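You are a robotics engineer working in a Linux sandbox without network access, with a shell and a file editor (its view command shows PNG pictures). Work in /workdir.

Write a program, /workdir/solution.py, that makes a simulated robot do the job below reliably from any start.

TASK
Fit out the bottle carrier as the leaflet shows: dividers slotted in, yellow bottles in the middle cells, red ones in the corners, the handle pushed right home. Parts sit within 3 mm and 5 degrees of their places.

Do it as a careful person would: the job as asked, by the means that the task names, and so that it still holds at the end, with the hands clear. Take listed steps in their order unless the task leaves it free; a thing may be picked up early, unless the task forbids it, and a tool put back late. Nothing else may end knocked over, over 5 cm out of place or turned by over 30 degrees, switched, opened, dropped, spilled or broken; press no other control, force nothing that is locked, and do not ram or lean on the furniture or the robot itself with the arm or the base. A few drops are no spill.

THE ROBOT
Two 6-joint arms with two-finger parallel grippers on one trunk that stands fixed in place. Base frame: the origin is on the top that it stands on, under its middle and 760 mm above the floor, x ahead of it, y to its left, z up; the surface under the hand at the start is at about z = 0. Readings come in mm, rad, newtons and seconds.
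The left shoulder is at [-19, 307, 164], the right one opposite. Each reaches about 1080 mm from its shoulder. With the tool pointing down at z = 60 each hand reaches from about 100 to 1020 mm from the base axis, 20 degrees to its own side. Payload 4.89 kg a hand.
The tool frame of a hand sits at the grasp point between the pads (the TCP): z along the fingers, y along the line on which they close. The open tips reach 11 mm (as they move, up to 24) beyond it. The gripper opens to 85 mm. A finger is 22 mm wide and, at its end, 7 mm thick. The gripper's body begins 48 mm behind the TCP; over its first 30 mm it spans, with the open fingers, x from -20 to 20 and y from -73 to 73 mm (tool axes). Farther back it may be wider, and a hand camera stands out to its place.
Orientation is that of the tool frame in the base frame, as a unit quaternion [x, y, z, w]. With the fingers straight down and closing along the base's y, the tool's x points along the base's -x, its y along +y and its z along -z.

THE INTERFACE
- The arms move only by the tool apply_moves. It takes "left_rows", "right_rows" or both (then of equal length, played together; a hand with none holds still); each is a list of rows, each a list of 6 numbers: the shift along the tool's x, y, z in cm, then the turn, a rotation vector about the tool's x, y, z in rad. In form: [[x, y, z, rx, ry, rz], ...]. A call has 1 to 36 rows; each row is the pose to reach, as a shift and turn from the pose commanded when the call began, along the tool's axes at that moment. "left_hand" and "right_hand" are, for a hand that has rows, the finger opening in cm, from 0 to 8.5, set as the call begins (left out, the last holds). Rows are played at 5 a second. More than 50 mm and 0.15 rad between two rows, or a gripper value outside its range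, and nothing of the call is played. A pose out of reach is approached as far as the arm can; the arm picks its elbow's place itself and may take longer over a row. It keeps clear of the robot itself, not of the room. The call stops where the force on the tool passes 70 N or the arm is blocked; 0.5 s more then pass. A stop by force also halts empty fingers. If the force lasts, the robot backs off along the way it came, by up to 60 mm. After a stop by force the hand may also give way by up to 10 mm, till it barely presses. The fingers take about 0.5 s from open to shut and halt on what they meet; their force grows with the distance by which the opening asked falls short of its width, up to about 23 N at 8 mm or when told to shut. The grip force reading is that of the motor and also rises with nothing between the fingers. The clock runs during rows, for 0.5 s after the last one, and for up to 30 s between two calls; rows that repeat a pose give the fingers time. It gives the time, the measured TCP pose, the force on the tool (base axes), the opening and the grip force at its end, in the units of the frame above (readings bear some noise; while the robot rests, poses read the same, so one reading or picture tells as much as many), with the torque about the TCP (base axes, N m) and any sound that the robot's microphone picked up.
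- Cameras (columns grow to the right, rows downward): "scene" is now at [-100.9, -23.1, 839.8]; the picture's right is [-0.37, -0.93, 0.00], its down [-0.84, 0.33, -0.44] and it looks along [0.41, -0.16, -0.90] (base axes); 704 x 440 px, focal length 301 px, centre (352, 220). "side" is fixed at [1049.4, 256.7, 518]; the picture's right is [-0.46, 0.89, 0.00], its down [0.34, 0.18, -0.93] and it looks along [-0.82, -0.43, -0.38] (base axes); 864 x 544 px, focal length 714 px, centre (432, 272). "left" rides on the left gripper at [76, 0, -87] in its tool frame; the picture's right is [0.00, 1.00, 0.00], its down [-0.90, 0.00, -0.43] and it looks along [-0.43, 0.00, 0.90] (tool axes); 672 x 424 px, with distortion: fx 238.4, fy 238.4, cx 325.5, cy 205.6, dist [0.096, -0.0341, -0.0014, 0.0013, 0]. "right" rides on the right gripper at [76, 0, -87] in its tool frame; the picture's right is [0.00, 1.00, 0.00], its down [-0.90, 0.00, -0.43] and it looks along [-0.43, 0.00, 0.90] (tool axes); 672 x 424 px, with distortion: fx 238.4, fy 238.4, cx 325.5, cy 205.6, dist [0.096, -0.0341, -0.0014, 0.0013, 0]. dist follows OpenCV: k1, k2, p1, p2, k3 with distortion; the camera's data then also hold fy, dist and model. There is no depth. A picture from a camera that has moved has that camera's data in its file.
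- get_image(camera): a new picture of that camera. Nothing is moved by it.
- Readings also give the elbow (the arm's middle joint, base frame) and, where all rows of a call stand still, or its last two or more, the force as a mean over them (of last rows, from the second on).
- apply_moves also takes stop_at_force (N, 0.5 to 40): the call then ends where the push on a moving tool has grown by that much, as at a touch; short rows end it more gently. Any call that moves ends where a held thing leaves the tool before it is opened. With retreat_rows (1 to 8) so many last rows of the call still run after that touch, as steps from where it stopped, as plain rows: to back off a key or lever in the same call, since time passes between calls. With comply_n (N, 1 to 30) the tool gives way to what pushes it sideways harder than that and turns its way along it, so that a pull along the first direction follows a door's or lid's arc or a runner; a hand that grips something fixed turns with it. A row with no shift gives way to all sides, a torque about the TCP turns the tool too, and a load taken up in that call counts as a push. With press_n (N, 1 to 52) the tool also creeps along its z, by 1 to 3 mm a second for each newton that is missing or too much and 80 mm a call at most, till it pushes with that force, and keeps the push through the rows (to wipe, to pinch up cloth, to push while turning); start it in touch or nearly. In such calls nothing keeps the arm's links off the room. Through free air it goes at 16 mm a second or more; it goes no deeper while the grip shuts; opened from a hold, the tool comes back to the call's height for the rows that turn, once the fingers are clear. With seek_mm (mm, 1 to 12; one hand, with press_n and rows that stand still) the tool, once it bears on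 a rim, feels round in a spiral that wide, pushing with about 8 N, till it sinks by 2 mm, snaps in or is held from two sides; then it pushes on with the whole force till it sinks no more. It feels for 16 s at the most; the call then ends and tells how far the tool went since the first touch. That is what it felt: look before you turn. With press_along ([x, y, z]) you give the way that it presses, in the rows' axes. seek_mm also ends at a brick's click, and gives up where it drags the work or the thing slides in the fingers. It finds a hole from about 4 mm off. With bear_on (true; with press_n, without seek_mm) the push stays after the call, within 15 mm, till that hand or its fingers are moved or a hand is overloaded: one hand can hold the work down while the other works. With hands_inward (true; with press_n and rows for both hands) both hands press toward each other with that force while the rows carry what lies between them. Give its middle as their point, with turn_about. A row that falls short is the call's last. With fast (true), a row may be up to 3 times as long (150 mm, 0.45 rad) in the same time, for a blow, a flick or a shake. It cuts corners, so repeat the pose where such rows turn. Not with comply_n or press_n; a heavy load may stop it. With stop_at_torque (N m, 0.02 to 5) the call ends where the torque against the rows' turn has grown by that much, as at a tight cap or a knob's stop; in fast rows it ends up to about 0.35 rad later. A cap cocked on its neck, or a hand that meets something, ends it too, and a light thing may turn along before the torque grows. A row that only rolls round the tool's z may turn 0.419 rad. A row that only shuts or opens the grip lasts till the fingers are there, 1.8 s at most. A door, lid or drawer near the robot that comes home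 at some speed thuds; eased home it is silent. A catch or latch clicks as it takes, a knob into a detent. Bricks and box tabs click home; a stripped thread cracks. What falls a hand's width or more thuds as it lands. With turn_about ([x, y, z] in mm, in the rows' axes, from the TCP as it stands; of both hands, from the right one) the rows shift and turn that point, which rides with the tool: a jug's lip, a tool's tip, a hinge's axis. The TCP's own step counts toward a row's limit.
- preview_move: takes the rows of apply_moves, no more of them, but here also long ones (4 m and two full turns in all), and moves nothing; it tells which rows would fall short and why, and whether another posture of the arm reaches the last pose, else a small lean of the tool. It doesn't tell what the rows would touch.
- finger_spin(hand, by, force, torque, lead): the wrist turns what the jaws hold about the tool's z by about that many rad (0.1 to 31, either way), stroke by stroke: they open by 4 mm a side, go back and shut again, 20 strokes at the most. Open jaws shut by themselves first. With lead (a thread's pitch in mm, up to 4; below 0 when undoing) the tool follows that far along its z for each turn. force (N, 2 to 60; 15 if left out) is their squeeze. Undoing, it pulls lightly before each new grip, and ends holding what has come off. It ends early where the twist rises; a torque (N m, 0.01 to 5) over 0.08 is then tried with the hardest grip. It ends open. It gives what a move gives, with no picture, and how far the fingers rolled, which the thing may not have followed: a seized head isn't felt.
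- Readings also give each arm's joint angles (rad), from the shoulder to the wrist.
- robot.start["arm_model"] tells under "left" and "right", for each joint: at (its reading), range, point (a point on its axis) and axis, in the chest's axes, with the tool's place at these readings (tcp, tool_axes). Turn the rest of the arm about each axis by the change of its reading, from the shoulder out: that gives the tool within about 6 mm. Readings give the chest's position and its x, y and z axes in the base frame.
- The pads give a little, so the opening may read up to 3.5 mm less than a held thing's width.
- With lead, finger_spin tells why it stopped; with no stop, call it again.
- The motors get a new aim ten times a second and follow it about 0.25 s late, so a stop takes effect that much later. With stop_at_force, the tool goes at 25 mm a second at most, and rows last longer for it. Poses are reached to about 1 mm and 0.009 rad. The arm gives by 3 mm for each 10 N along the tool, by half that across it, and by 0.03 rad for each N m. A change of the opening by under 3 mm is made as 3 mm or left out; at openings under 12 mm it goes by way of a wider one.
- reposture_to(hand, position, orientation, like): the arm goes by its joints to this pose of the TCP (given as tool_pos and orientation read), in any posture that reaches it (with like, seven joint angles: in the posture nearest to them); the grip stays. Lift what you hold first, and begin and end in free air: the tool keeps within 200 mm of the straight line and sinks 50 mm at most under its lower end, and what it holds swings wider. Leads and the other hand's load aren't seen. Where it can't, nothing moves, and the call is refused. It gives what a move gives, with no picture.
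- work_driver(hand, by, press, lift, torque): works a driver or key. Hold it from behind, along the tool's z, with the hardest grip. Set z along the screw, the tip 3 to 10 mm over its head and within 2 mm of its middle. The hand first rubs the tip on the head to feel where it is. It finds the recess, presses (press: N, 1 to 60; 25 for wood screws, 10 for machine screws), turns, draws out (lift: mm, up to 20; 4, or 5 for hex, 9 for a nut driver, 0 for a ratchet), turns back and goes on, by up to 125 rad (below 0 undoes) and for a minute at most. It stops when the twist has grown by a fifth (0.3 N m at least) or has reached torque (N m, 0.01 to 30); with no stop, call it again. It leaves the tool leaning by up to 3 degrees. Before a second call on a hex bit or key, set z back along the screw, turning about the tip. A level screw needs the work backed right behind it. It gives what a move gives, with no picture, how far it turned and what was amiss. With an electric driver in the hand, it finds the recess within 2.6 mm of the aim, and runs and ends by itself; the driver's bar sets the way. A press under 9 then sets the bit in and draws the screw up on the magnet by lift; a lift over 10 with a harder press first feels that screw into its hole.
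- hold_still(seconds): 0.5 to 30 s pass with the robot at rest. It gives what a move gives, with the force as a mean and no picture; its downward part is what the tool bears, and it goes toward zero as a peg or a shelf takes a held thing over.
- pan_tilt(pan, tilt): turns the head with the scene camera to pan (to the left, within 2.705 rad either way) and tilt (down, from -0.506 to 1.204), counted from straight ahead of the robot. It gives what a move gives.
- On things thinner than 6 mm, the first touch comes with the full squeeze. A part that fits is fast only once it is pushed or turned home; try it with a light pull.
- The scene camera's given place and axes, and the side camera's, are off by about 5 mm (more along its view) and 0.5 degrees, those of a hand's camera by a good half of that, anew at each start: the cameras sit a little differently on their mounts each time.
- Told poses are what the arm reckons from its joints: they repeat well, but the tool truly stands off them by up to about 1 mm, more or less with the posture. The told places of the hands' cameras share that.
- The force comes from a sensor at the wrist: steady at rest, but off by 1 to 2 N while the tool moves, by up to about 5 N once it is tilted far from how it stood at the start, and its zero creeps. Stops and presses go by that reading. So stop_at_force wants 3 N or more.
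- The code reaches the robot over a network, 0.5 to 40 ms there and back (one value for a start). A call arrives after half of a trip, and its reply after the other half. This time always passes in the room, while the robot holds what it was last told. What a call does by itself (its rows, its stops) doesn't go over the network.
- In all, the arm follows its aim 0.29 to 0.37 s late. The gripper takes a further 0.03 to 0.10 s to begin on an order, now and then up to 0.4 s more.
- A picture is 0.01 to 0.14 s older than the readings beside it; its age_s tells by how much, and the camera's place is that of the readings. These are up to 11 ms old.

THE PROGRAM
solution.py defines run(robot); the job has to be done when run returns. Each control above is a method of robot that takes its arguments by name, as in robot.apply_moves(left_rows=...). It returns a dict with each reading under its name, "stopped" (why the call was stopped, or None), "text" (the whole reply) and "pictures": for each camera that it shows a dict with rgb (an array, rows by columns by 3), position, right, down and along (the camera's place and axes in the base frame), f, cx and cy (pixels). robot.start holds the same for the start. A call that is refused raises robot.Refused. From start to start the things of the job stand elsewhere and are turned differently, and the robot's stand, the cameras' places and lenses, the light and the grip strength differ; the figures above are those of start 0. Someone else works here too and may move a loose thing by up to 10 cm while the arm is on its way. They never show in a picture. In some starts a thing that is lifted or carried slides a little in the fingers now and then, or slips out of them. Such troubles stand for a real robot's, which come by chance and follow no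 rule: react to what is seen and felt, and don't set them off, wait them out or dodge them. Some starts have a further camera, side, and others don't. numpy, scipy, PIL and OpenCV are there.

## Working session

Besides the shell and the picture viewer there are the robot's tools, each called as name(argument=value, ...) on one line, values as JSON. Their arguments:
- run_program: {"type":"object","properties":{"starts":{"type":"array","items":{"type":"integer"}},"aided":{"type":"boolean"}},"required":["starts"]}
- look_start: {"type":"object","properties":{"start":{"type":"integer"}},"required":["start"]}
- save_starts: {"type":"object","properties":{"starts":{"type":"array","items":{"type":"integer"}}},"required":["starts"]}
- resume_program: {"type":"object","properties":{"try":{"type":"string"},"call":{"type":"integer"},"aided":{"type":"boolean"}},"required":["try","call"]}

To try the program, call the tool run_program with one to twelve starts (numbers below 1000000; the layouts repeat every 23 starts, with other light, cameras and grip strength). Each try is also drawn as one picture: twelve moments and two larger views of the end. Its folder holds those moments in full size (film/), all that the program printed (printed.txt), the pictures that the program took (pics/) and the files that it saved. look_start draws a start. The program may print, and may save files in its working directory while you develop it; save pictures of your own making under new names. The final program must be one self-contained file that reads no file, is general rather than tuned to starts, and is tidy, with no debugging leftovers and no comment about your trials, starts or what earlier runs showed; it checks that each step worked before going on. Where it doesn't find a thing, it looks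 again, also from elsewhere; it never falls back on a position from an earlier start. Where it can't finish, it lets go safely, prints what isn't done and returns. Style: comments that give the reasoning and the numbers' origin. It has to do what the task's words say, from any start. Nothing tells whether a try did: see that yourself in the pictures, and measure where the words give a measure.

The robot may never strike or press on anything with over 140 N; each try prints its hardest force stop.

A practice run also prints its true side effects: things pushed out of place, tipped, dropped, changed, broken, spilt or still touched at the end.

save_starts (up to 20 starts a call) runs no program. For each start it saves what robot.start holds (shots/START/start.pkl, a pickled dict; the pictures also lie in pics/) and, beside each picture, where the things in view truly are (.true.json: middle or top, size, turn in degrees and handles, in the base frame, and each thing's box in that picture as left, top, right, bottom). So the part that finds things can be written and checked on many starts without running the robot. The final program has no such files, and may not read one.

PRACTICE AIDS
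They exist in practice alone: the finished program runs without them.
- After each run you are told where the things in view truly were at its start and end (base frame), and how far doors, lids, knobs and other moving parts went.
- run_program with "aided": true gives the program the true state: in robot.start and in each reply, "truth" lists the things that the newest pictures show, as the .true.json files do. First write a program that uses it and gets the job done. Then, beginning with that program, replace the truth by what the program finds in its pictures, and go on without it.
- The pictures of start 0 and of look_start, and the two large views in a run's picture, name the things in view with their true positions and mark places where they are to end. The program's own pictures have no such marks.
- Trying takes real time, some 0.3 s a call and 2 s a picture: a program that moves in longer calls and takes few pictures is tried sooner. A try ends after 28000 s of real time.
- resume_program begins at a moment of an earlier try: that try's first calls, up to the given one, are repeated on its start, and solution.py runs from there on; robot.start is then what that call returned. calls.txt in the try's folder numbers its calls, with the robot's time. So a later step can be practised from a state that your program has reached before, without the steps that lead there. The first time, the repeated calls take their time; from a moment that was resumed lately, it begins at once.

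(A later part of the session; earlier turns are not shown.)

```bash
cd /workdir; cat src/d_motion.py src/e_vision.py
```

```text
# ------------------------------------------------------------------ moving

# A parked hand is high up and points ahead, which keeps its whole arm out of the other one's way.
PARK = {hand: hand_down((400, 286 * SIDE[hand], 730), 0, -60) for hand in HANDS}
ARM_GAP = 55.0          # the controller halts when the model's balls of the two arms are 36 mm apart
SELF_GAP = 25.0


class Stuck(Exception):
    """The job cannot go on from here."""


def raised(T, z):
    return pose((T[0, 3], T[1, 3], z), T[:3, :3])


def between(A, B, share):
    turned = rotation(share * rotation_vector(A[:3, :3].T @ B[:3, :3]))
    return pose(A[:3, 3] + share * (B[:3, 3] - A[:3, 3]), A[:3, :3] @ turned)


def distinct(poses):
    return [poses[0], *(B for A, B in zip(poses, poses[1:]) if max(gap(A, B)) > 0.01)]


def level_swing(arm, A, B):
    """A way from A to B (a function of the share covered) that turns only about the vertical, so that a load stays
    upright. It curves round the arm's foot, and turns whichever way the wrist's range allows. None if neither does."""
    a, b = (complex(*(T[:3, 3] - arm.base)[:2]) for T in (A, B))
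    least = (heading(B[:3, 1]) - heading(A[:3, 1]) + 180) % 360 - 180
    for yaw in (least, least - np.copysign(360, least)):
        def at(share):
            out = a * (b / a) ** share
            axes = (turn(Z, share * yaw) @ between(A, turn(Z, -yaw) @ B, share))[:3, :3]
            return pose((arm.base[0] + out.real, arm.base[1] + out.imag, A[2, 3] + share * (B[2, 3] - A[2, 3])), axes)

        joints = [arm.joints(at(share)) for share in np.linspace(0, 1, 25)]
        if all(q is not None for q in joints) and np.abs(np.diff(joints, axis=0)).max() < 1:
            return at
    return None


def glide(arm, A, B, step=45.0, twist=7.5, loaded=False):
    """Poses from A to B, at most step mm and twist degrees apart, that start and end gently. None if out of reach.

    A short way is straight. A long one with an empty hand is even in the joints, which keeps it within their ranges."""
    qa, qb = arm.joints(A), arm.joints(B, spare=0.7)
    if qa is None or qb is None:
        return None
    if gap(A, B)[1] < 35 and np.linalg.norm((B - A)[:2, 3]) < 180 and abs(qb[5] - qa[5]) < 2:
        at, shares = partial(between, A, B), np.linspace(0, 1, 2)
    else:
        at, shares = level_swing(arm, A, B) if loaded else lambda share: arm.tool(qa + share * (qb - qa)), np.linspace(0, 1, 25)
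    if at is None:
        return None
    coarse = [at(share) for share in shares]
    effort = np.cumsum([0] + [np.max(np.divide(gap(P, Q), (step, twist))) + 1e-6 for P, Q in zip(coarse, coarse[1:])])
    count = int(np.ceil(effort[-1])) + 2
    speed = np.minimum(3, np.minimum(np.arange(count) + 1, count - np.arange(count)))
    return [at(share) for share in np.interp(np.cumsum(speed) / speed.sum() * effort[-1], effort, shares)]


class Body:
    """The two arms. Long moves are checked against the things that are known before they are played."""

    def __init__(self, robot):
        self.robot, self.now = robot, robot.start
        self.arms = {hand: Arm(hand, self.now["arm_model"][hand], np.array(self.now["chest position"])) for hand in HANDS}
        self.aim = {hand: self.tool(hand) for hand in HANDS}    # the commanded pose, from which rows count
        self.things = []                                        # all that has been located
        self.load = {hand: None for hand in HANDS}              # (thing, the tool's pose in the thing's frame)
        self.parked = {hand: np.vstack([*arm.links(arm.joints(PARK[hand])), place_balls(PARK[hand], gripper_balls(85))])
                       for hand, arm in self.arms.items()}

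    def tool(self, hand):
        return pose(self.now[hand + "_tool_pos"], Rotation.from_quat(self.now[hand + "_orientation"]).as_matrix())

    def width(self, hand):
        return self.now[hand + "_width"]

    def joints(self, hand):
        return np.delete(self.now[hand + "_joint angles"], 2)   # the third entry is a dummy

    def balls(self, hand):
        """The whole arm as it stands."""
        return np.vstack([*self.arms[hand].links(self.joints(hand)), place_balls(self.tool(hand), gripper_balls(self.width(hand)))])

    def room(self, hand, poses, opening, load=None, but=(), floor=-np.inf, other=None):
        """The least clearance of the arm, its hand and its load over these tool poses; gives up below floor.

        The other arm counts as parked, unless its balls are given."""
        things = [thing for thing in self.things if thing not in but and not (load and thing is load[0])]
        other = self.parked[OTHER[hand]] if other is None else other
        own = gripper_balls(opening)
        if load:
            own = np.vstack([own, place_balls(inverse(load[1]), PART_BALLS[load[0].kind])])
        least = 40.0
        for T in poses:
            q = self.arms[hand].joints(T)
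            if q is None:
                return -np.inf
            inner, outer = self.arms[hand].links(q)
            front = np.vstack([outer, place_balls(T, own)])
            least = min(clearance(np.vstack([inner, front]), things, least), (front[:, 2] - front[:, 3]).min() + 2,
                        ball_gap(inner, front[len(outer):]) - SELF_GAP, ball_gap(other, np.vstack([inner, front])) - ARM_GAP)
            if least < floor:
                break
        return least

    def play(self, hand, poses, opening=None, touch=None):
        """One call. Returns None if the hand got there, else "touched", "lost" or "short"."""
        back = inverse(self.aim[hand])
        call = {hand + "_rows": [[*map(float, (back @ T)[:3, 3] / 10), *map(float, rotation_vector(back @ T))] for T in poses]}
        if opening is not None:
            call[hand + "_hand"] = float(opening) / 10
        if touch:
            call["stop_at_force"] = touch
        self.now = self.robot.apply_moves(**call)
        stopped, off = self.now["stopped"], gap(self.tool(hand), poses[-1])
        if stopped or off[0] > 8 or off[1] > 3:
            self.aim[hand] = self.tool(hand)
            return "short" if not stopped else "lost" if "left the tool" in stopped else "touched"
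        # Rows count from the controller's own aim, which is not told; leaning on the reading keeps ours from drifting.
        self.aim[hand] = between(poses[-1], self.tool(hand), 0.3)
        return None

    def follow(self, hand, legs, opening=None, touch=None):
        """Play lists of poses, as many to a call as fit. The last row is repeated, as the arm lags by a third of a second."""
        calls = [[]]
        for leg in legs:
            for piece in np.array_split(np.array(leg), len(leg) // 36 + 1):
                if len(calls[-1]) + len(piece) > 35:
                    calls.append([])
                calls[-1] += list(piece)
        for poses in calls:
            trouble = self.play(hand, poses + poses[-1:], opening, touch)
            if trouble:
                return trouble
        return None

    def legs(self, hand, start, goals, load, step=45.0, twist=7.5):
        legs = [glide(self.arms[hand], A, B, step, twist, bool(load)) for A, B in zip([start, *goals], goals)]
        return None if any(leg is None for leg in legs) else legs

    def go(self, hand, *goals, step=45.0, twist=7.5, opening=None, touch=None):
        """Straight from pose to pose, unchecked: for short moves whose room was checked when they were chosen."""
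        legs = self.legs(hand, self.aim[hand], goals, self.load[hand], step, twist)
        return "short" if legs is None else self.follow(hand, legs, opening, touch)

    def grip(self, hand, opening):
        """Four rows and the half second after them cover the fingers' travel and their latest start."""
        return self.play(hand, [self.aim[hand]] * 4, opening)

    def route(self, hand, start, goal, opening, load, other):
        """Legs of the first way to the goal that keeps 20 mm clear (or as much as its ends do), else of the clearest."""
        wanted = min(20.0, self.room(hand, [start, goal], opening, load, other=other) - 1)
        ways = [[goal]]
        for z in (max(start[2, 3], goal[2, 3]), 300, 350, 410, 480, 560):
            up, over = raised(start, max(z, start[2, 3])), raised(goal, max(z, goal[2, 3]))
            ways.append([up, over, goal])
            # Near its own foot an arm has little room, so a way may bend outwards.
            outside = (420, (start[1, 3] + goal[1, 3]) / 2, max(up[2, 3], over[2, 3]))
            ways += [[up, pose(outside, T[:3, :3]), over, goal] for T in ((up, over) if load else (hand_down(outside),))]
        best, most = None, min(5.0, wanted - 2)
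        for way in ways:
            legs = self.legs(hand, start, distinct([start, *way])[1:] or [goal], load)
            room = -np.inf if legs is None else self.room(hand, sum(legs, []), opening, load, floor=most, other=other)
            if room > most:
                best, most = legs, room
                if room >= wanted:
                    break
        return best

    def travel(self, hand, goal, opening=None):
        """Go to the goal round everything that is known, after sending the other arm away. Returns as play does."""
        if goal is not PARK[hand]:
            self.park(OTHER[hand])
        legs = self.route(hand, self.aim[hand], goal, max(self.width(hand), opening or 0), self.load[hand], self.balls(OTHER[hand]))
        return "short" if legs is None else self.follow(hand, legs, opening)

    def park(self, hand):
        if gap(self.tool(hand), PARK[hand])[0] < 20:
            return
        usual = self.arms[hand].joints(self.tool(hand))
        if usual is None or np.abs(usual - self.joints(hand)).max() > 0.2:
            self.reposture(hand, PARK[hand])
        elif self.travel(hand, PARK[hand]):
            raise Stuck(f"the {hand} arm could not get out of the way")

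    def reposture(self, hand, goal):
        """From an unusual posture, by the joints, into the usual one."""
        self.now = self.robot.reposture_to(hand=hand, position=goal[:3, 3].tolist(),
                                           orientation=Rotation.from_matrix(goal[:3, :3]).as_quat().tolist(),
                                           like=np.insert(self.arms[hand].joints(goal), 2, 0).tolist())
        self.aim[hand] = self.tool(hand)
# ------------------------------------------------------------------ pictures


def nudge(step):
    """The pose of a small step: a shift in mm and a turn in degrees about x, y and z."""
    return pose(step[:3], rotation(np.radians(step[3:])))


CLEAR_EDGE = 0.04       # a change of 4 % a pixel is about three times what wood grain and noise give
BEARINGS = 12


def edge_votes(rgb):
    """For each of twelve bearings, how clearly (0 to 1) an edge runs that way at each pixel."""
    gx, gy = cv2.Sobel(rgb, -1, 1, 0, scale=1 / 8), cv2.Sobel(rgb, -1, 0, 1, scale=1 / 8)
    xx, xy, yy = (gx * gx).sum(2), (gx * gy).sum(2), (gy * gy).sum(2)
    # Relative to the local brightness, so that shade matters little; 40 keeps the grain of dark places down.
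    power = (xx + yy) / (np.linalg.norm(cv2.blur(rgb, (7, 7)), axis=2) + 40) ** 2
    clear, doubled = power / (power + (2 * CLEAR_EDGE) ** 2), np.arctan2(-2 * xy, yy - xx)
    return np.array([clear * np.exp(6 * (np.cos(doubled - np.float32(2 * np.pi * k / BEARINGS)) - 1)) for k in range(BEARINGS)])


def soften(votes, blur):
    """Blurred, so that a coarse search does not step over an edge, and less their surroundings, so that clutter earns nothing."""
    return np.array([cv2.GaussianBlur(layer, (0, 0), blur) - cv2.blur(layer, (21, 21)) for layer in votes])


def bearing_index(directions):
    return np.rint(np.arctan2(directions[..., 1], directions[..., 0]) * BEARINGS / np.pi).astype(int) % BEARINGS


class View:
    """One picture, with the camera's pose and the balls of the robot that may stand in its way."""

    def __init__(self, picture, correction, blockers):
        self.rgb = cv2.GaussianBlur(picture["rgb"].astype(np.float32), (0, 0), 0.6)
        axes = Rotation.from_matrix(np.array([picture["right"], picture["down"], picture["along"]]).T).as_matrix()
        self.told = pose(picture["position"], axes)
        self.pose = self.told @ correction
        self.focal = np.array([picture["f"], picture.get("fy", picture["f"])])
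        self.centre = np.array([picture["cx"], picture["cy"]])
        self.distortion = picture.get("dist", np.zeros(5))
        self.blockers = blockers

    @cached_property
    def votes(self):
        """Edge votes for a coarse and for a fine search."""
        votes = edge_votes(self.rgb)
        return soften(votes, 2.0), soften(votes, 0.7)

    def pixels(self, points, camera=None):
        camera = self.pose if camera is None else camera
        local = (points - camera[:3, 3]) @ camera[:3, :3]
        x, y = (local[..., k] / np.maximum(local[..., 2], 1e-3) for k in (0, 1))
        k1, k2, p1, p2, k3 = self.distortion
        r2 = np.minimum(x * x + y * y, 2.6)     # beyond the picture's corners the polynomial would fold back
        stretch = 1 + r2 * (k1 + r2 * (k2 + r2 * k3))
        x, y = np.clip(x, -9, 9), np.clip(y, -9, 9)
        bent = np.stack([x * stretch + 2 * p1 * x * y + p2 * (r2 + 2 * x * x), y * stretch + p1 * (r2 + 2 * y * y) + 2 * p2 * x * y], -1)
        return bent * self.focal + self.centre

    def framed(self, pixels, margin=3):
        return np.all((pixels > margin) & (pixels < np.array(self.rgb.shape[1::-1]) - 1 - margin), axis=-1)

    def sees(self, points, things):
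        """Which points are in the picture and hidden neither by the robot nor by one of the things."""
        seen = self.framed(self.pixels(points))
        eye = self.pose[:3, 3]
        rays, balls = points[seen] - eye, self.blockers[:, :3] - eye
        reach = np.linalg.norm(rays, axis=1)[:, None]
        along = rays @ balls.T / reach
        blocked = (along > 0) & (along < reach) & ((balls ** 2).sum(1) - along ** 2 < self.blockers[:, 3] ** 2)
        seen[seen] = ~blocked.any(1)
        for thing in things:
            back = inverse(thing.pose)
            for solid in OPAQUE[thing.kind]:
                # Shrunk a little, so that a body does not hide its own edges.
                seen[seen] = ~solid.hides(place(back, eye), place(back, points[seen]), -0.3)
        return seen

    def sample(self, pixels, image=None):
        image = self.rgb if image is None else image
        flat = pixels.reshape(len(pixels), -1, 2).astype(np.float32)
        return cv2.remap(image, flat, None, cv2.INTER_LINEAR, borderMode=cv2.BORDER_REPLICATE).reshape(*pixels.shape[:-1], *image.shape[2:])


# ------------------------------------------------------------------ outlines


def strokes(lines, spacing):
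    """Points along straight lines, short of their ends, and the lines' directions there."""
    points, directions = [], []
    for a, b in np.array(lines, float):
        count = max(1, int(np.linalg.norm(b - a) / spacing))
        points.append(a + np.outer((np.arange(count) + 0.5) / count, b - a))
        directions.append(np.tile(unit(b - a), (count, 1)))
    return np.vstack(points), np.vstack(directions)


def chain(corners):
    return list(zip(corners, corners[1:]))


def carrier_outline():
    # The boards' edges are bevelled, so the inner ones show 0.9 and 0.4 mm outside the inner faces.
    end_inner, half_inner = END_INNER + 0.9, HALF_INNER + 0.4
    lines = []
    for s in (-1, 1):
        lines += [((-END_INNER, s * v, WALL_TOP), (END_INNER, s * v, WALL_TOP)) for v in (half_inner, HALF_OUTER)]
        lines += chain([(-END_OUTER, s * HALF_OUTER, 0), (END_OUTER, s * HALF_OUTER, 0)])
        lines += chain([(s * END_OUTER, -HALF_OUTER, 0), (s * END_OUTER, HALF_OUTER, 0)])
        for u, shape in ((end_inner, END_SHAPE[1:4]), (END_OUTER, END_SHAPE[:4])):
            lines.append(((s * u, -14, END_TOP), (s * u, 14, END_TOP)))
            for t in (-1, 1):
                lines += chain([(s * u, t * v, z) for v, z in shape])
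    return strokes(lines, 4.0)


def sheet_outline(kind, eye):
    height = SHEET_SIZE[kind][1]
    slot = (height - SLOT_DEPTH, height - CHAMFER) if kind == "long" else (CHAMFER, SLOT_DEPTH)
    along, across = [], []
    for leaf in leaves(kind):
        along += [(leaf[0], leaf[1]), (leaf[4], leaf[5])]
        for foot, brow in ((leaf[3], leaf[4]), (leaf[6], leaf[5])):     # the two chamfers at the leaf's top
            at_slot = abs(foot[0]) < 50
            along.append([(foot[0], z) for z in (slot if at_slot else (CHAMFER, height - CHAMFER))])
            beyond = np.sign(foot[0] - brow[0]) * (eye[0] - foot[0])
            if at_slot and kind == "short":     # the web above its slot leaves a dark groove beside each leaf
                across += [brow, (foot[0], height)]
            elif beyond < height - eye[2]:      # the chamfer faces away from the eye
                across.append(brow)
            else:
                across += [foot, brow] if at_slot and beyond > 0 else [foot]
    # Seen edge-on, as in the hand, only the short edges across its top tell where a divider is along its length
    # and how it is pitched. The long ones are then thinned out, or their slight bias would outvote these.
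    lengthwise = strokes([[(x, s * SHEET / 2, z) for x, z in line] for line in along for s in (-1, 1)], 25 if abs(eye[1]) < 8 else 4)
    crosswise = strokes([((x, -1.8, z), (x, 1.8, z)) for x, z in across], 0.6 if abs(eye[1]) < 8 else 1.2)
    return np.vstack([lengthwise[0], crosswise[0]]), np.vstack([lengthwise[1], crosswise[1]])


def turned_outline(shape, eye):
    """The silhouette of a turned shape with flat ends, and the rim of its top."""
    out, bearing = np.hypot(*eye[:2]), np.arctan2(eye[1], eye[0])
    rings = np.array([(0, shape[0][1]), *shape, (0, shape[-1][1])], float)
    rise = np.diff(rings, axis=0)
    # A point of a band faces the eye where swing * cos(its angle from the eye's bearing) + level > 0.
    swing, level = rise[:, 1] * out, -rise[:, 1] * rings[:-1, 0] - rise[:, 0] * (eye[2] - rings[:-1, 1])
    lines = []
    for k, (radius, z) in enumerate(shape):
        angles = np.linspace(-np.pi, np.pi, int(2 * radius) + 1)
        facing = np.cos((angles[1:] + angles[:-1]) / 2)[:, None] * swing[k:k + 2] + level[k:k + 2] > 0
        arcs = chain([(radius * np.cos(bearing + a), radius * np.sin(bearing + a), z) for a in angles])
        lines += [arc for arc, (below, above) in zip(arcs, facing) if below != above or (above and k == len(shape) - 1)]
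        if k and abs(level[k]) < swing[k]:
            for a in bearing + np.arccos(-level[k] / swing[k]) * np.array([-1, 1]):
                lines.append([(r * np.cos(a), r * np.sin(a), height) for r, height in shape[k - 1:k + 1]])
    return lines


CARRIER_OUTLINE = carrier_outline()


def outline(kind, eye):
    """Points on the edges that a thing may show to an eye (in its own frame), and the edges' directions."""
    if kind == "carrier":
        return CARRIER_OUTLINE
    if kind in SHEET_SIZE:
        return sheet_outline(kind, eye)
    return strokes([line for shape in TURNED[kind] for line in turned_outline(shape, eye)], 4.0)


class Edges:
    """The edges of a thing as one view should show them."""

    def __init__(self, view, thing, others):
        points, directions = outline(thing.kind, place(inverse(thing.pose), view.pose[:3, 3]))
        world = place(thing.pose, points)
        at = view.pixels(world)
        run = view.pixels(place(thing.pose, points + directions)) - at
        # An edge that points at the camera has no direction in the picture.
        keep = np.linalg.norm(run, axis=1) * np.linalg.norm(world - view.pose[:3, 3], axis=1) > 0.25 * view.focal[0]
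        keep[keep] = view.sees(world[keep], [thing, *others])
        self.view, self.points, self.at, self.along = view, points[keep], at[keep], unit(run[keep])
        self.across = self.along[:, ::-1] * (1, -1)

    def shifts(self, where, camera=None):
        """How far each edge point moves across its edge when thing and camera are at these poses."""
        return ((self.view.pixels(place(where, self.points), camera) - self.at) * self.across).sum(1)

    def votes(self, poses, fine):
        """For each of many poses of the thing, the sum of the picture's votes along its edges."""
        table = self.view.votes[fine]
        pixels = self.view.pixels(self.points @ poses[:, :3, :3].transpose(0, 2, 1) + poses[:, None, :3, 3])
        columns, rows = np.moveaxis(np.rint(pixels).astype(int), -1, 0)
        return table[bearing_index(self.along), np.clip(rows, 0, table.shape[1] - 1), np.clip(columns, 0, table.shape[2] - 1)].sum(1)

    def nearest(self, spread):
        """For each point the offset of the clearest edge within about spread pixels, and that edge's weight from 0 to 1."""
        if not len(self.at):
            return np.zeros((2, 0))
        steps = np.arange(-5.5, 5.6, 0.5)
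        grid = (self.at[:, None, None] + steps[:, None, None] * self.across[:, None, None]
                + np.array([-1.5, 0, 1.5])[:, None] * self.along[:, None, None])
        colours = self.view.sample(grid).mean(2)
        sharp = np.linalg.norm(colours[:, 2:] - colours[:, :-2], axis=2) / (np.linalg.norm(colours, axis=2).mean(1, keepdims=True) + 40)
        before, peak, after, offsets = sharp[:, :-2], sharp[:, 1:-1], sharp[:, 2:], steps[2:-2]
        weight = np.where((peak > before) & (peak >= after), peak ** 2 / (peak ** 2 + CLEAR_EDGE ** 2), 0)
        best = (weight * np.exp(-0.5 * (offsets / spread) ** 2)).argmax(1)
        a, b, c, w = (values[np.arange(len(best)), best] for values in (before, peak, after, weight))
        return offsets[best] + 0.25 * (a - c) / np.minimum(a - 2 * b + c, -1e-9) * (w > 0), w


def slopes(function, count):
    """The derivatives of a function of so many numbers, at zero."""
    zero = function(np.zeros(count))
    return np.array([(function(0.05 * step) - zero) / 0.05 for step in np.eye(count)]).T


def robust_step(slope, offsets, weights, prior, scale):
    """The least-squares step that explains the offsets, with outliers set aside. prior = (value so far, spread)."""
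    step = np.zeros(slope.shape[1])
    for narrow in (3, 2, 1.4, 1, 1):
        w = weights / (1 + ((offsets - slope @ step) / (narrow * scale)) ** 2) ** 2
        normal = slope.T @ (w[:, None] * slope) + np.diag(prior[1] ** -2.0)
        step = np.linalg.solve(normal, slope.T @ (w * offsets) - prior[0] / prior[1] ** 2)
    return step, normal


class Fit:
    """A thing's pose after fitting its outline to pictures. Of the count outline points in view, the share support lies on edges."""

    def __init__(self, views, thing, others, ranges, pivot=None, search=True):
        """ranges: how far the thing may be off along and about each axis of the pivot frame (its own if None)."""
        self.views, self.thing, self.others = views, thing, [other for other in others if other is not thing]
        self.free, self.pivot = np.flatnonzero(ranges), thing.pose if pivot is None else pivot
        ranges = np.array(ranges, float)[self.free]
        self.pose, self.support, self.count, self.numbers = thing.pose, 0.0, 0, np.zeros(len(ranges))
        for spread in [None] * search + [2.5, 1.5, 1.2]:
            edges = [Edges(view, Thing(thing.kind, self.pose), self.others) for view in views]
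            slope = slopes(lambda step: np.concatenate([e.shifts(self.moved(self.numbers + step)[0]) for e in edges]), len(ranges))
            self.count = len(slope)
            if self.count < 12:
                self.support = 0.0
                return
            if spread is None:
                step = self.search(edges, slope, ranges)
            else:
                offsets, weights = np.hstack([e.nearest(spread) for e in edges])
                step, normal = robust_step(slope, offsets, weights, (self.numbers, ranges / 3), 0.8)
                self.support = float(np.mean(weights * (np.abs(offsets - slope @ step) < 0.8)))
            self.numbers = self.numbers + step
            self.pose = self.moved(self.numbers)[0]
        self.spread = np.sqrt(np.diag(np.linalg.inv(normal)))

    def moved(self, numbers):
        """The thing's pose for each row of numbers."""
        steps = np.zeros((len(np.atleast_2d(numbers)), 6))
        steps[:, self.free] = numbers
        poses = np.tile(np.eye(4), (len(steps), 1, 1))
        poses[:, :3, :3], poses[:, :3, 3] = Rotation.from_rotvec(steps[:, 3:], degrees=True).as_matrix(), steps[:, :3]
        return self.pivot @ poses @ (inverse(self.pivot) @ self.thing.pose)

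    def search(self, edges, slope, ranges):
        """Of all steps within the ranges, the one that lays most of the outline on edges. Coarse to fine."""
        pixel = 1 / np.maximum(np.percentile(np.abs(slope), 90, axis=0), 1e-3)     # what shifts the outline by a pixel
        centres, extent = np.zeros((1, len(ranges))), ranges
        for fine, stride in enumerate((2.5, 1.0)):
            counts = np.maximum(2 * extent / (stride * pixel), 1)
            while counts.prod() * len(centres) > 4000:
                counts = np.maximum(0.9 * counts, 1)
            counts = np.rint(counts).astype(int) | 1
            axes = [(np.arange(n) - n // 2) * 2 * r / n for n, r in zip(counts, extent)]
            steps = (centres[:, None] + np.stack(np.meshgrid(*axes), -1).reshape(-1, len(ranges))).reshape(-1, len(ranges))
            poses = self.moved(steps)
            centres = steps[np.argsort(-sum(e.votes(poses, fine) for e in edges))[:10]]
            extent = np.minimum(extent, 1.5 * extent / counts)
        return centres[0]


def calibrate(views, carrier, others):
    """The correction of a camera's told mount, and the carrier's pose, from views of the carrier from several sides."""
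    # Each view is first fitted by itself, as the mount's error puts the carrier elsewhere in each.
    edges, others = [], [other for other in others if other is not carrier]
    for view in views:
        fit = Fit([view], carrier, others, (15, 15, 0, 0, 0, 5))
        fit = Fit([view], Thing("carrier", fit.pose), others, (9, 9, 16, 0, 0, 1.5))
        fit = Fit([view], Thing("carrier", fit.pose), others, (4, 4, 7, 0.8, 0.8, 1.5), search=False)
        if fit.support > 0.5:
            edges.append(Edges(view, Thing("carrier", fit.pose), others))
    if len(edges) < 2:
        return None
    # A mount is off by about 3 mm, more along the view, and 0.3 degrees; the tool stands off its told place by up to 1 mm.
    spreads = np.r_[3, 3, 6, 0.4, 0.4, 0.4, 20, 20, 5, [0.25] * 3 * len(edges)]
    numbers = np.zeros(len(spreads))

    def shifts(n):
        where = carrier.pose @ nudge([n[6], n[7], 0, 0, 0, n[8]])
        return np.concatenate([e.shifts(where, pose(off) @ e.view.told @ nudge(n[:6])) for e, off in zip(edges, n[9:].reshape(-1, 3))])

    offsets, weights = np.hstack([e.nearest(1.2) for e in edges])
    for scale in (8, 1.5, 0.7):
        slope = slopes(lambda step: shifts(numbers + step), len(numbers))
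        numbers += robust_step(slope, offsets - shifts(numbers), weights / 4, (numbers, spreads), scale)[0]
    return nudge(numbers[:6]), carrier.pose @ nudge([numbers[6], numbers[7], 0, 0, 0, numbers[8]])
```

```bash
cd /workdir; cat src/f_finding.py src/g_scene.py
```

```text
# ------------------------------------------------------------------ finding things on the table

GRID = 2.0
REACH_X, REACH_Y = np.arange(70, 560, GRID), np.arange(-690, 500, GRID)     # the table, as far as both arms work on it
ON_SIDE = turn(Y, 90)       # lays a turned part down, its z along x


def tints(rgb):
    """How far (0 to 1) each colour is that of the light wood, of a bottle's cap or filling, or of the green knob."""
    r, g, b = np.moveaxis(rgb, -1, 0)
    warmth, hue = (r - b) / (r + 10), (g - b) / np.maximum(r - b, 1)     # hue: 0 for red, 0.55 for the wood, 0.7 for yellow

    def above(value, limit, width):
        return np.clip((value - limit) / width + 0.5, 0, 1)

    warm = above(warmth, 0.25, 0.15)
    return {"wood": warm * above(hue, 0.38, 0.15) * above(0.8, hue, 0.1),
            "red": warm * above(0.25, hue, 0.15),
            "yellow": warm * above(hue, 0.5, 0.15) * above(0.9, hue, 0.1),
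            "green": above((g - np.maximum(r, b)) / (g + 10), 0.12, 0.15)}


def shows_knob(view, where):
    """Whether a picture is green where the knob of a handle at this pose would be."""
    pixels = view.pixels(place(where, [(x, y, z) for x in (-6, 6) for y in (-6, 6) for z in (230, 234, 238)]))
    return np.mean(view.framed(pixels) * tints(view.sample(pixels))["green"]) > 0.5


def strip(start, end, half, y=0.0):
    return chain([(start, y - half), (end, y - half), (end, y + half), (start, y + half), (start, y - half)])


class Pattern:
    """What a resting thing shows from above, in a level plane at some height over its origin: edges, and coloured spots."""

    def __init__(self, kind, height, lines, spots, colours, repeat, attitude=np.eye(4)):
        self.kind, self.height, self.spots, self.colours, self.attitude = kind, height, np.array(spots, float), colours, attitude
        self.points, self.directions = strokes(lines, 8.0)
        self.yaws = np.arange(0, repeat, 3.0)       # after repeat degrees it looks the same


def sheet_pattern(kind):
    length, height = SHEET_SIZE[kind]
    ends = [((x, -SHEET / 2), (x, SHEET / 2)) for x in (-length / 2, length / 2)]
    return Pattern(kind, height, strip(-length / 2, length / 2, SHEET / 2) + 2 * ends,
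                   [(x * length, 0) for x in (-0.45, -0.3, -0.1, 0.1, 0.3, 0.45)], ["wood"], 180)


WALL_MIDDLE = (HALF_INNER + HALF_OUTER) / 2
PATTERNS = {
    "carrier": Pattern("carrier", WALL_TOP, [line for s in (-1, 1) for line in strip(-END_OUTER, END_OUTER, 4, s * WALL_MIDDLE)],
                       [(u, v) for u in (-98, -50, 0, 50, 98) for v in (-WALL_MIDDLE, WALL_MIDDLE)], ["wood"], 180),
    "long": sheet_pattern("long"),
    "short": sheet_pattern("short"),
    "handle": Pattern("handle", 0, strip(0, ROD_LENGTH, ROD_RADIUS) + strip(ROD_LENGTH, HANDLE_LENGTH, KNOB_RADIUS),
                      [(x, y) for x in (229, 236) for y in (-5, 5)], ["green"], 360, ON_SIDE),
    "bottle": Pattern("bottle", BOTTLE_HEIGHT, chain([CAP_RADIUS * np.array([np.cos(a), np.sin(a)]) for a in np.linspace(0, 2 * np.pi, 25)]),
                      [(0, 0), (9, 0), (0, 9), (-9, 0), (0, -9)], ["red", "yellow"], 1),
    "fallen bottle": Pattern("bottle", 0, strip(0, 90, BOTTLE_RADIUS)[::2] + 3 * strip(CAP_FOOT, BOTTLE_HEIGHT, CAP_RADIUS),
                             [(8, 0), (75, 0), (95, 0), (157, -8), (157, 0), (157, 8)], ["red", "yellow"], 360, ON_SIDE),
}


def plan(views, z, things):
    """The views laid onto a level plane and averaged: edge votes and tints. Only what lies in the plane agrees in all."""
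    points = np.stack([*np.meshgrid(REACH_X, REACH_Y), np.full((len(REACH_Y), len(REACH_X)), z)], -1)
    total, count = 0, 0
    for view in views:
        seen = view.sees(points[2::5, 2::5].reshape(-1, 3), things).reshape(points[2::5, 2::5].shape[:2])
        seen = cv2.resize(seen.astype(np.float32), points.shape[1::-1])
        rgb = view.sample(view.pixels(points))
        colours = tints(rgb)
        total, count = total + seen * np.array([*soften(edge_votes(rgb), 1.0), *colours.values()]), count + seen
    mean = total / (count + 0.3)
    return mean[:BEARINGS], dict(zip(colours, mean[BEARINGS:]))


def candidates(views, pattern, base, things):
    """The likeliest places for a pattern whose origin is at the height base, the best first."""
    votes, colours = plan(views, base + pattern.height, things)
    rim = int(HANDLE_LENGTH / GRID) + 5
    layers = np.pad(np.array([*votes, *(colours[name] for name in pattern.colours)]), ((0, 0), (rim, rim), (rim, rim)))
    shape = votes.shape[1:]

    def mean(indices, points):
        total = np.zeros(shape, np.float32)
        for index, (x, y) in zip(indices, np.rint(points / GRID).astype(int) + rim):
            total += layers[index, y:y + shape[0], x:x + shape[1]]
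        return total / len(points)

    scores = []
    for yaw in pattern.yaws:
        R = turn(Z, yaw)[:2, :2].T
        scores += [mean(bearing_index(pattern.directions @ R), pattern.points @ R) * mean([BEARINGS + k] * len(pattern.spots), pattern.spots @ R)
                   for k in range(len(pattern.colours))]
    best, which = np.max(scores, 0), np.argmax(scores, 0)
    rows, columns = np.nonzero((best == cv2.dilate(best, np.ones((13, 13), np.uint8))) & (best > 0.01))
    for row, column in sorted(zip(rows, columns), key=lambda at: -best[at]):
        yaw, colour = divmod(which[row, column], len(pattern.colours))
        where = shift(REACH_X[column], REACH_Y[row], base) @ turn(Z, pattern.yaws[yaw]) @ pattern.attitude
        yield best[row, column], Thing(pattern.kind, where, pattern.colours[colour] if pattern.kind == "bottle" else None)


def middle(thing):
    corners = np.vstack([solid.corners for solid in SOLIDS[thing.kind]])
    return place(thing.pose, (corners.min(0) + corners.max(0)) / 2)


def overlaps(thing, others):
    """Whether a thing would be inside the carrier or run through one of the others."""
    if thing.kind == "carrier":
        return False
    balls = place_balls(thing.pose, PART_BALLS[thing.kind])
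    inside = [np.all(np.abs(place(inverse(other.pose), balls[:, :3])[:, :2]) < (END_OUTER, HALF_OUTER), axis=1).any()
              for other in others if other.kind == "carrier"]
    return any(inside) or clearance(balls, others) < -4


def upright(thing):
    return angle_between(thing.pose[:3, 2], Z) < 10


def refit(views, thing, others, slack, search=True):
    """Fit a resting thing that may have been shifted by up to slack mm and turned a little."""
    spin = 0 if thing.kind == "bottle" and upright(thing) else 2 + slack / 3
    return Fit(views, thing, others, (slack, slack, 1.5, 0, 0, spin), pose(middle(thing)), search)
# ------------------------------------------------------------------ knowing where everything is

STOCK = {("long", None): 1, ("short", None): 2, ("bottle", "yellow"): 2, ("bottle", "red"): 4, ("handle", None): 1}
# The patterns to look for, and the heights at which their origins may rest: on a board, or on the table beside it.
RESTS = [("bottle", BOARD_TOP), ("handle", CRADLE), ("long", BOARD_TOP), ("short", BOARD_TOP), ("bottle", 0.0),
         ("fallen bottle", BOTTLE_RADIUS), ("fallen bottle", BOARD_TOP + BOTTLE_RADIUS)]
# The share of its outline that has to lie on edges for a thing to count as seen. Glass shows less of it than wood.
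PROOF = {"carrier": 0.45, "long": 0.5, "short": 0.5, "handle": 0.45, "bottle": 0.42}


class Mishap(Exception):
    """A step went wrong, and has to be begun again."""


def in_view(fit):
    """Whether enough of a thing's outline is in the picture to judge it by: 100 mm of a part's, 400 mm of the carrier's."""
    return fit.count >= (100 if fit.thing.kind == "carrier" else 25)


def seen(fit):
    return in_view(fit) and fit.support >= PROOF[fit.thing.kind]


def plain(fit):
    """Shifted along its length, a thing still lays much of its outline on edges; so only a wide pass is beyond doubt."""
    return in_view(fit) and fit.support >= PROOF[fit.thing.kind] + 0.12


def likelier(known, other, margin):
    """Of two fits the first, which is nearer to what was known before, unless the other one is clearly better."""
    return other if other and other.support > known.support + margin else known


class Scene:
    """The cameras, and what they have shown so far."""

    def __init__(self, body):
        self.body, self.things = body, body.things
        self.things.append(Thing("mast", np.eye(4)))
        self.mounts = {camera: np.eye(4) for camera in (*HANDS, "scene")}   # corrections of the cameras' told places
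        self.carrier = None
        self.seats = {}         # the parts that are in the carrier, with their poses in its frame

    def look(self, camera):
        picture = self.body.robot.get_image(camera=camera)["pictures"][camera]
        for hand, load in self.body.load.items():
            if load:
                load[0].pose = self.body.tool(hand) @ inverse(load[1])
        balls = np.vstack([self.body.balls(hand) for hand in HANDS])
        housing = np.linalg.norm(balls[:, :3] - picture["position"], axis=1) < balls[:, 3] + 30
        return View(picture, self.mounts[camera], balls[~housing])

    def look_from(self, hand, poses):
        """Pictures from those of the tool poses that the hand can get to."""
        return [self.look(hand) for T in poses if not self.body.travel(hand, T)]

    def loose(self):
        held = [load[0] for load in self.body.load.values() if load]
        return [thing for thing in self.things if (thing.kind, thing.colour) in STOCK and thing not in self.seats and thing not in held]

    def missing(self, kind, colour):
        return STOCK[kind, colour] - sum((thing.kind, thing.colour) == (kind, colour) for thing in self.things)

    def move_carrier(self, where):
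        # Its x points to the robot's right, the end at which the leaflet shows the handle going in.
        self.carrier.pose = where @ turn(Z, 180 * (where[1, 0] > 0))
        for part, seat in self.seats.items():
            part.pose = self.carrier.pose @ seat

    def discover(self, views, name, base, others, accept=lambda thing: True):
        """The best fit of a pattern in the views that does not overlap one of the others, or None."""
        best, most = None, 0
        pattern = PATTERNS[name]
        hopefuls = ((score, thing) for score, thing in candidates(views, pattern, base, others) if accept(thing) and not overlaps(thing, others))
        for score, thing in islice(hopefuls, 5):
            fit = refit(views, thing, others, 8)
            if len(views) > 1:      # the cameras disagree by a few mm, so each view has its own say on whether it is there
                singles = [refit([view], Thing(thing.kind, fit.pose), others, 4, search=False) for view in views]
                fit.support = np.average([some.support for some in singles], weights=[some.count + 1e-6 for some in singles])
            if seen(fit) and score * fit.support > most:
                best, most = fit, score * fit.support
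                if plain(fit):
                    break
        return best

    def gather(self, views):
        """Add the parts that are still missing, as far as the views show them."""
        for name, base in RESTS:
            kind = PATTERNS[name].kind
            while any(self.missing(*sort) > 0 for sort in STOCK if sort[0] == kind):
                fit = self.discover(views, name, base, self.things, lambda thing: self.missing(thing.kind, thing.colour) > 0)
                if not fit:
                    break
                self.things.append(Thing(kind, fit.pose, fit.thing.colour))

    def look_down(self):
        """The head's picture of the table, with both arms out of its way."""
        for hand in HANDS:      # straight up first, as it may not yet be known what stands round them
            if self.body.aim[hand][2, 3] < 415:
                self.body.go(hand, raised(self.body.aim[hand], 420))
        for hand in ("right", "left"):
            self.body.park(hand)
        self.body.now = self.body.robot.pan_tilt(pan=0.0, tilt=1.15)
        return self.look("scene")

    def lookouts(self, hand, wide):
        """Tool poses from which a hand's camera looks straight down (a lean of 25) on its own side of the carrier."""
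        y = self.carrier.pose[1, 3] if self.carrier else 0
        spots = [(480, 0), (480, 200), (300, 330), (480, 400)] if wide else [(380, 180), (360, 300)]
        return [hand_down((x, y + SIDE[hand] * out, 340), 0, 25) for x, out in spots]

    def find_carrier(self, views):
        fit = self.discover(views, "carrier", 0.0, self.things[:1])
        if fit and not self.carrier:
            self.carrier = Thing("carrier", fit.pose)
            self.things.append(self.carrier)
        if fit:
            self.move_carrier(fit.pose)
        return bool(fit)

    def calibrate(self, hand):
        """Turning the hand over the carrier tells the camera's true mount from the carrier's true place."""
        views = []
        for yaws in ((0, 90, -90), (45, -45)):
            views += self.look_from(hand, [hand_down(self.carrier.pose[:3, 3] + 290 * Z, SIDE[hand] * yaw, 10) for yaw in yaws])
            result = calibrate(views, self.carrier, self.things)
            if result:
                self.mounts[hand] = result[0]
                self.move_carrier(result[1])
                for view in views:
                    view.pose = view.told @ result[0]
                return views
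            self.find_carrier(views[-1:])
        raise Stuck(f"the {hand} camera did not show the carrier clearly")

    def survey(self, first=False):
        """Find the carrier and all loose parts afresh: with the head, then with the hands, from more places if need be."""
        head = self.look_down()
        if not self.carrier or not seen(refit([head], self.carrier, self.things, 15)):
            if not self.find_carrier([head]) and not self.find_carrier(self.look_from("left", self.lookouts("left", True))):
                raise Stuck("the carrier was not found")
        views = []
        for hand in ("right", "left"):
            views += self.calibrate(hand) if first else []
            views += self.look_from(hand, self.lookouts(hand, False))
        # The head's camera is about 10 mm off at the table; the carrier, which the hands have measured, sets it right.
        fit = refit([head], self.carrier, self.things, 15)
        if seen(fit):
            head.pose = self.carrier.pose @ inverse(fit.pose) @ head.pose
        for hand in (None, "left", "right"):
            views += self.look_from(hand, self.lookouts(hand, True)) if hand else [head]
            for thing in self.loose():
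                self.things.remove(thing)
            self.gather(views)
            if not any(self.missing(*sort) for sort in STOCK):
                break

    def follow(self, view, thing):
        """Check a resting thing against a picture, and find it again if it has been moved. Tells if it was seen."""
        fit = likelier(refit([view], thing, self.things, 1.5, search=False), refit([view], thing, self.things, 8), 0.06)
        if in_view(fit) and not plain(fit):
            others = [other for other in self.things if other is not thing and not (thing is self.carrier and other in self.seats)]
            rests = [("carrier", 0.0)] if thing is self.carrier else [rest for rest in RESTS if PATTERNS[rest[0]].kind == thing.kind]

            def near(new):      # someone may move a thing by 100 mm
                return new.colour == thing.colour and np.linalg.norm(middle(new) - middle(thing)) < 150

            for name, base in rests:
                fit = likelier(fit, self.discover([view], name, base, others, near), 0.12)
        if seen(fit) and thing is self.carrier:
            self.move_carrier(fit.pose)
        elif seen(fit):
            thing.pose = fit.pose
        return seen(fit)

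    def review(self, hand, part):
        """Look at a part that is about to be taken, and at what stands round it. Tells if the part was seen."""
        view = self.look(hand)
        for thing in [self.carrier, *self.loose()]:
            if thing is not part and np.linalg.norm((middle(thing) - middle(part))[:2]) < 200:
                self.follow(view, thing)
        return self.follow(view, part)
```

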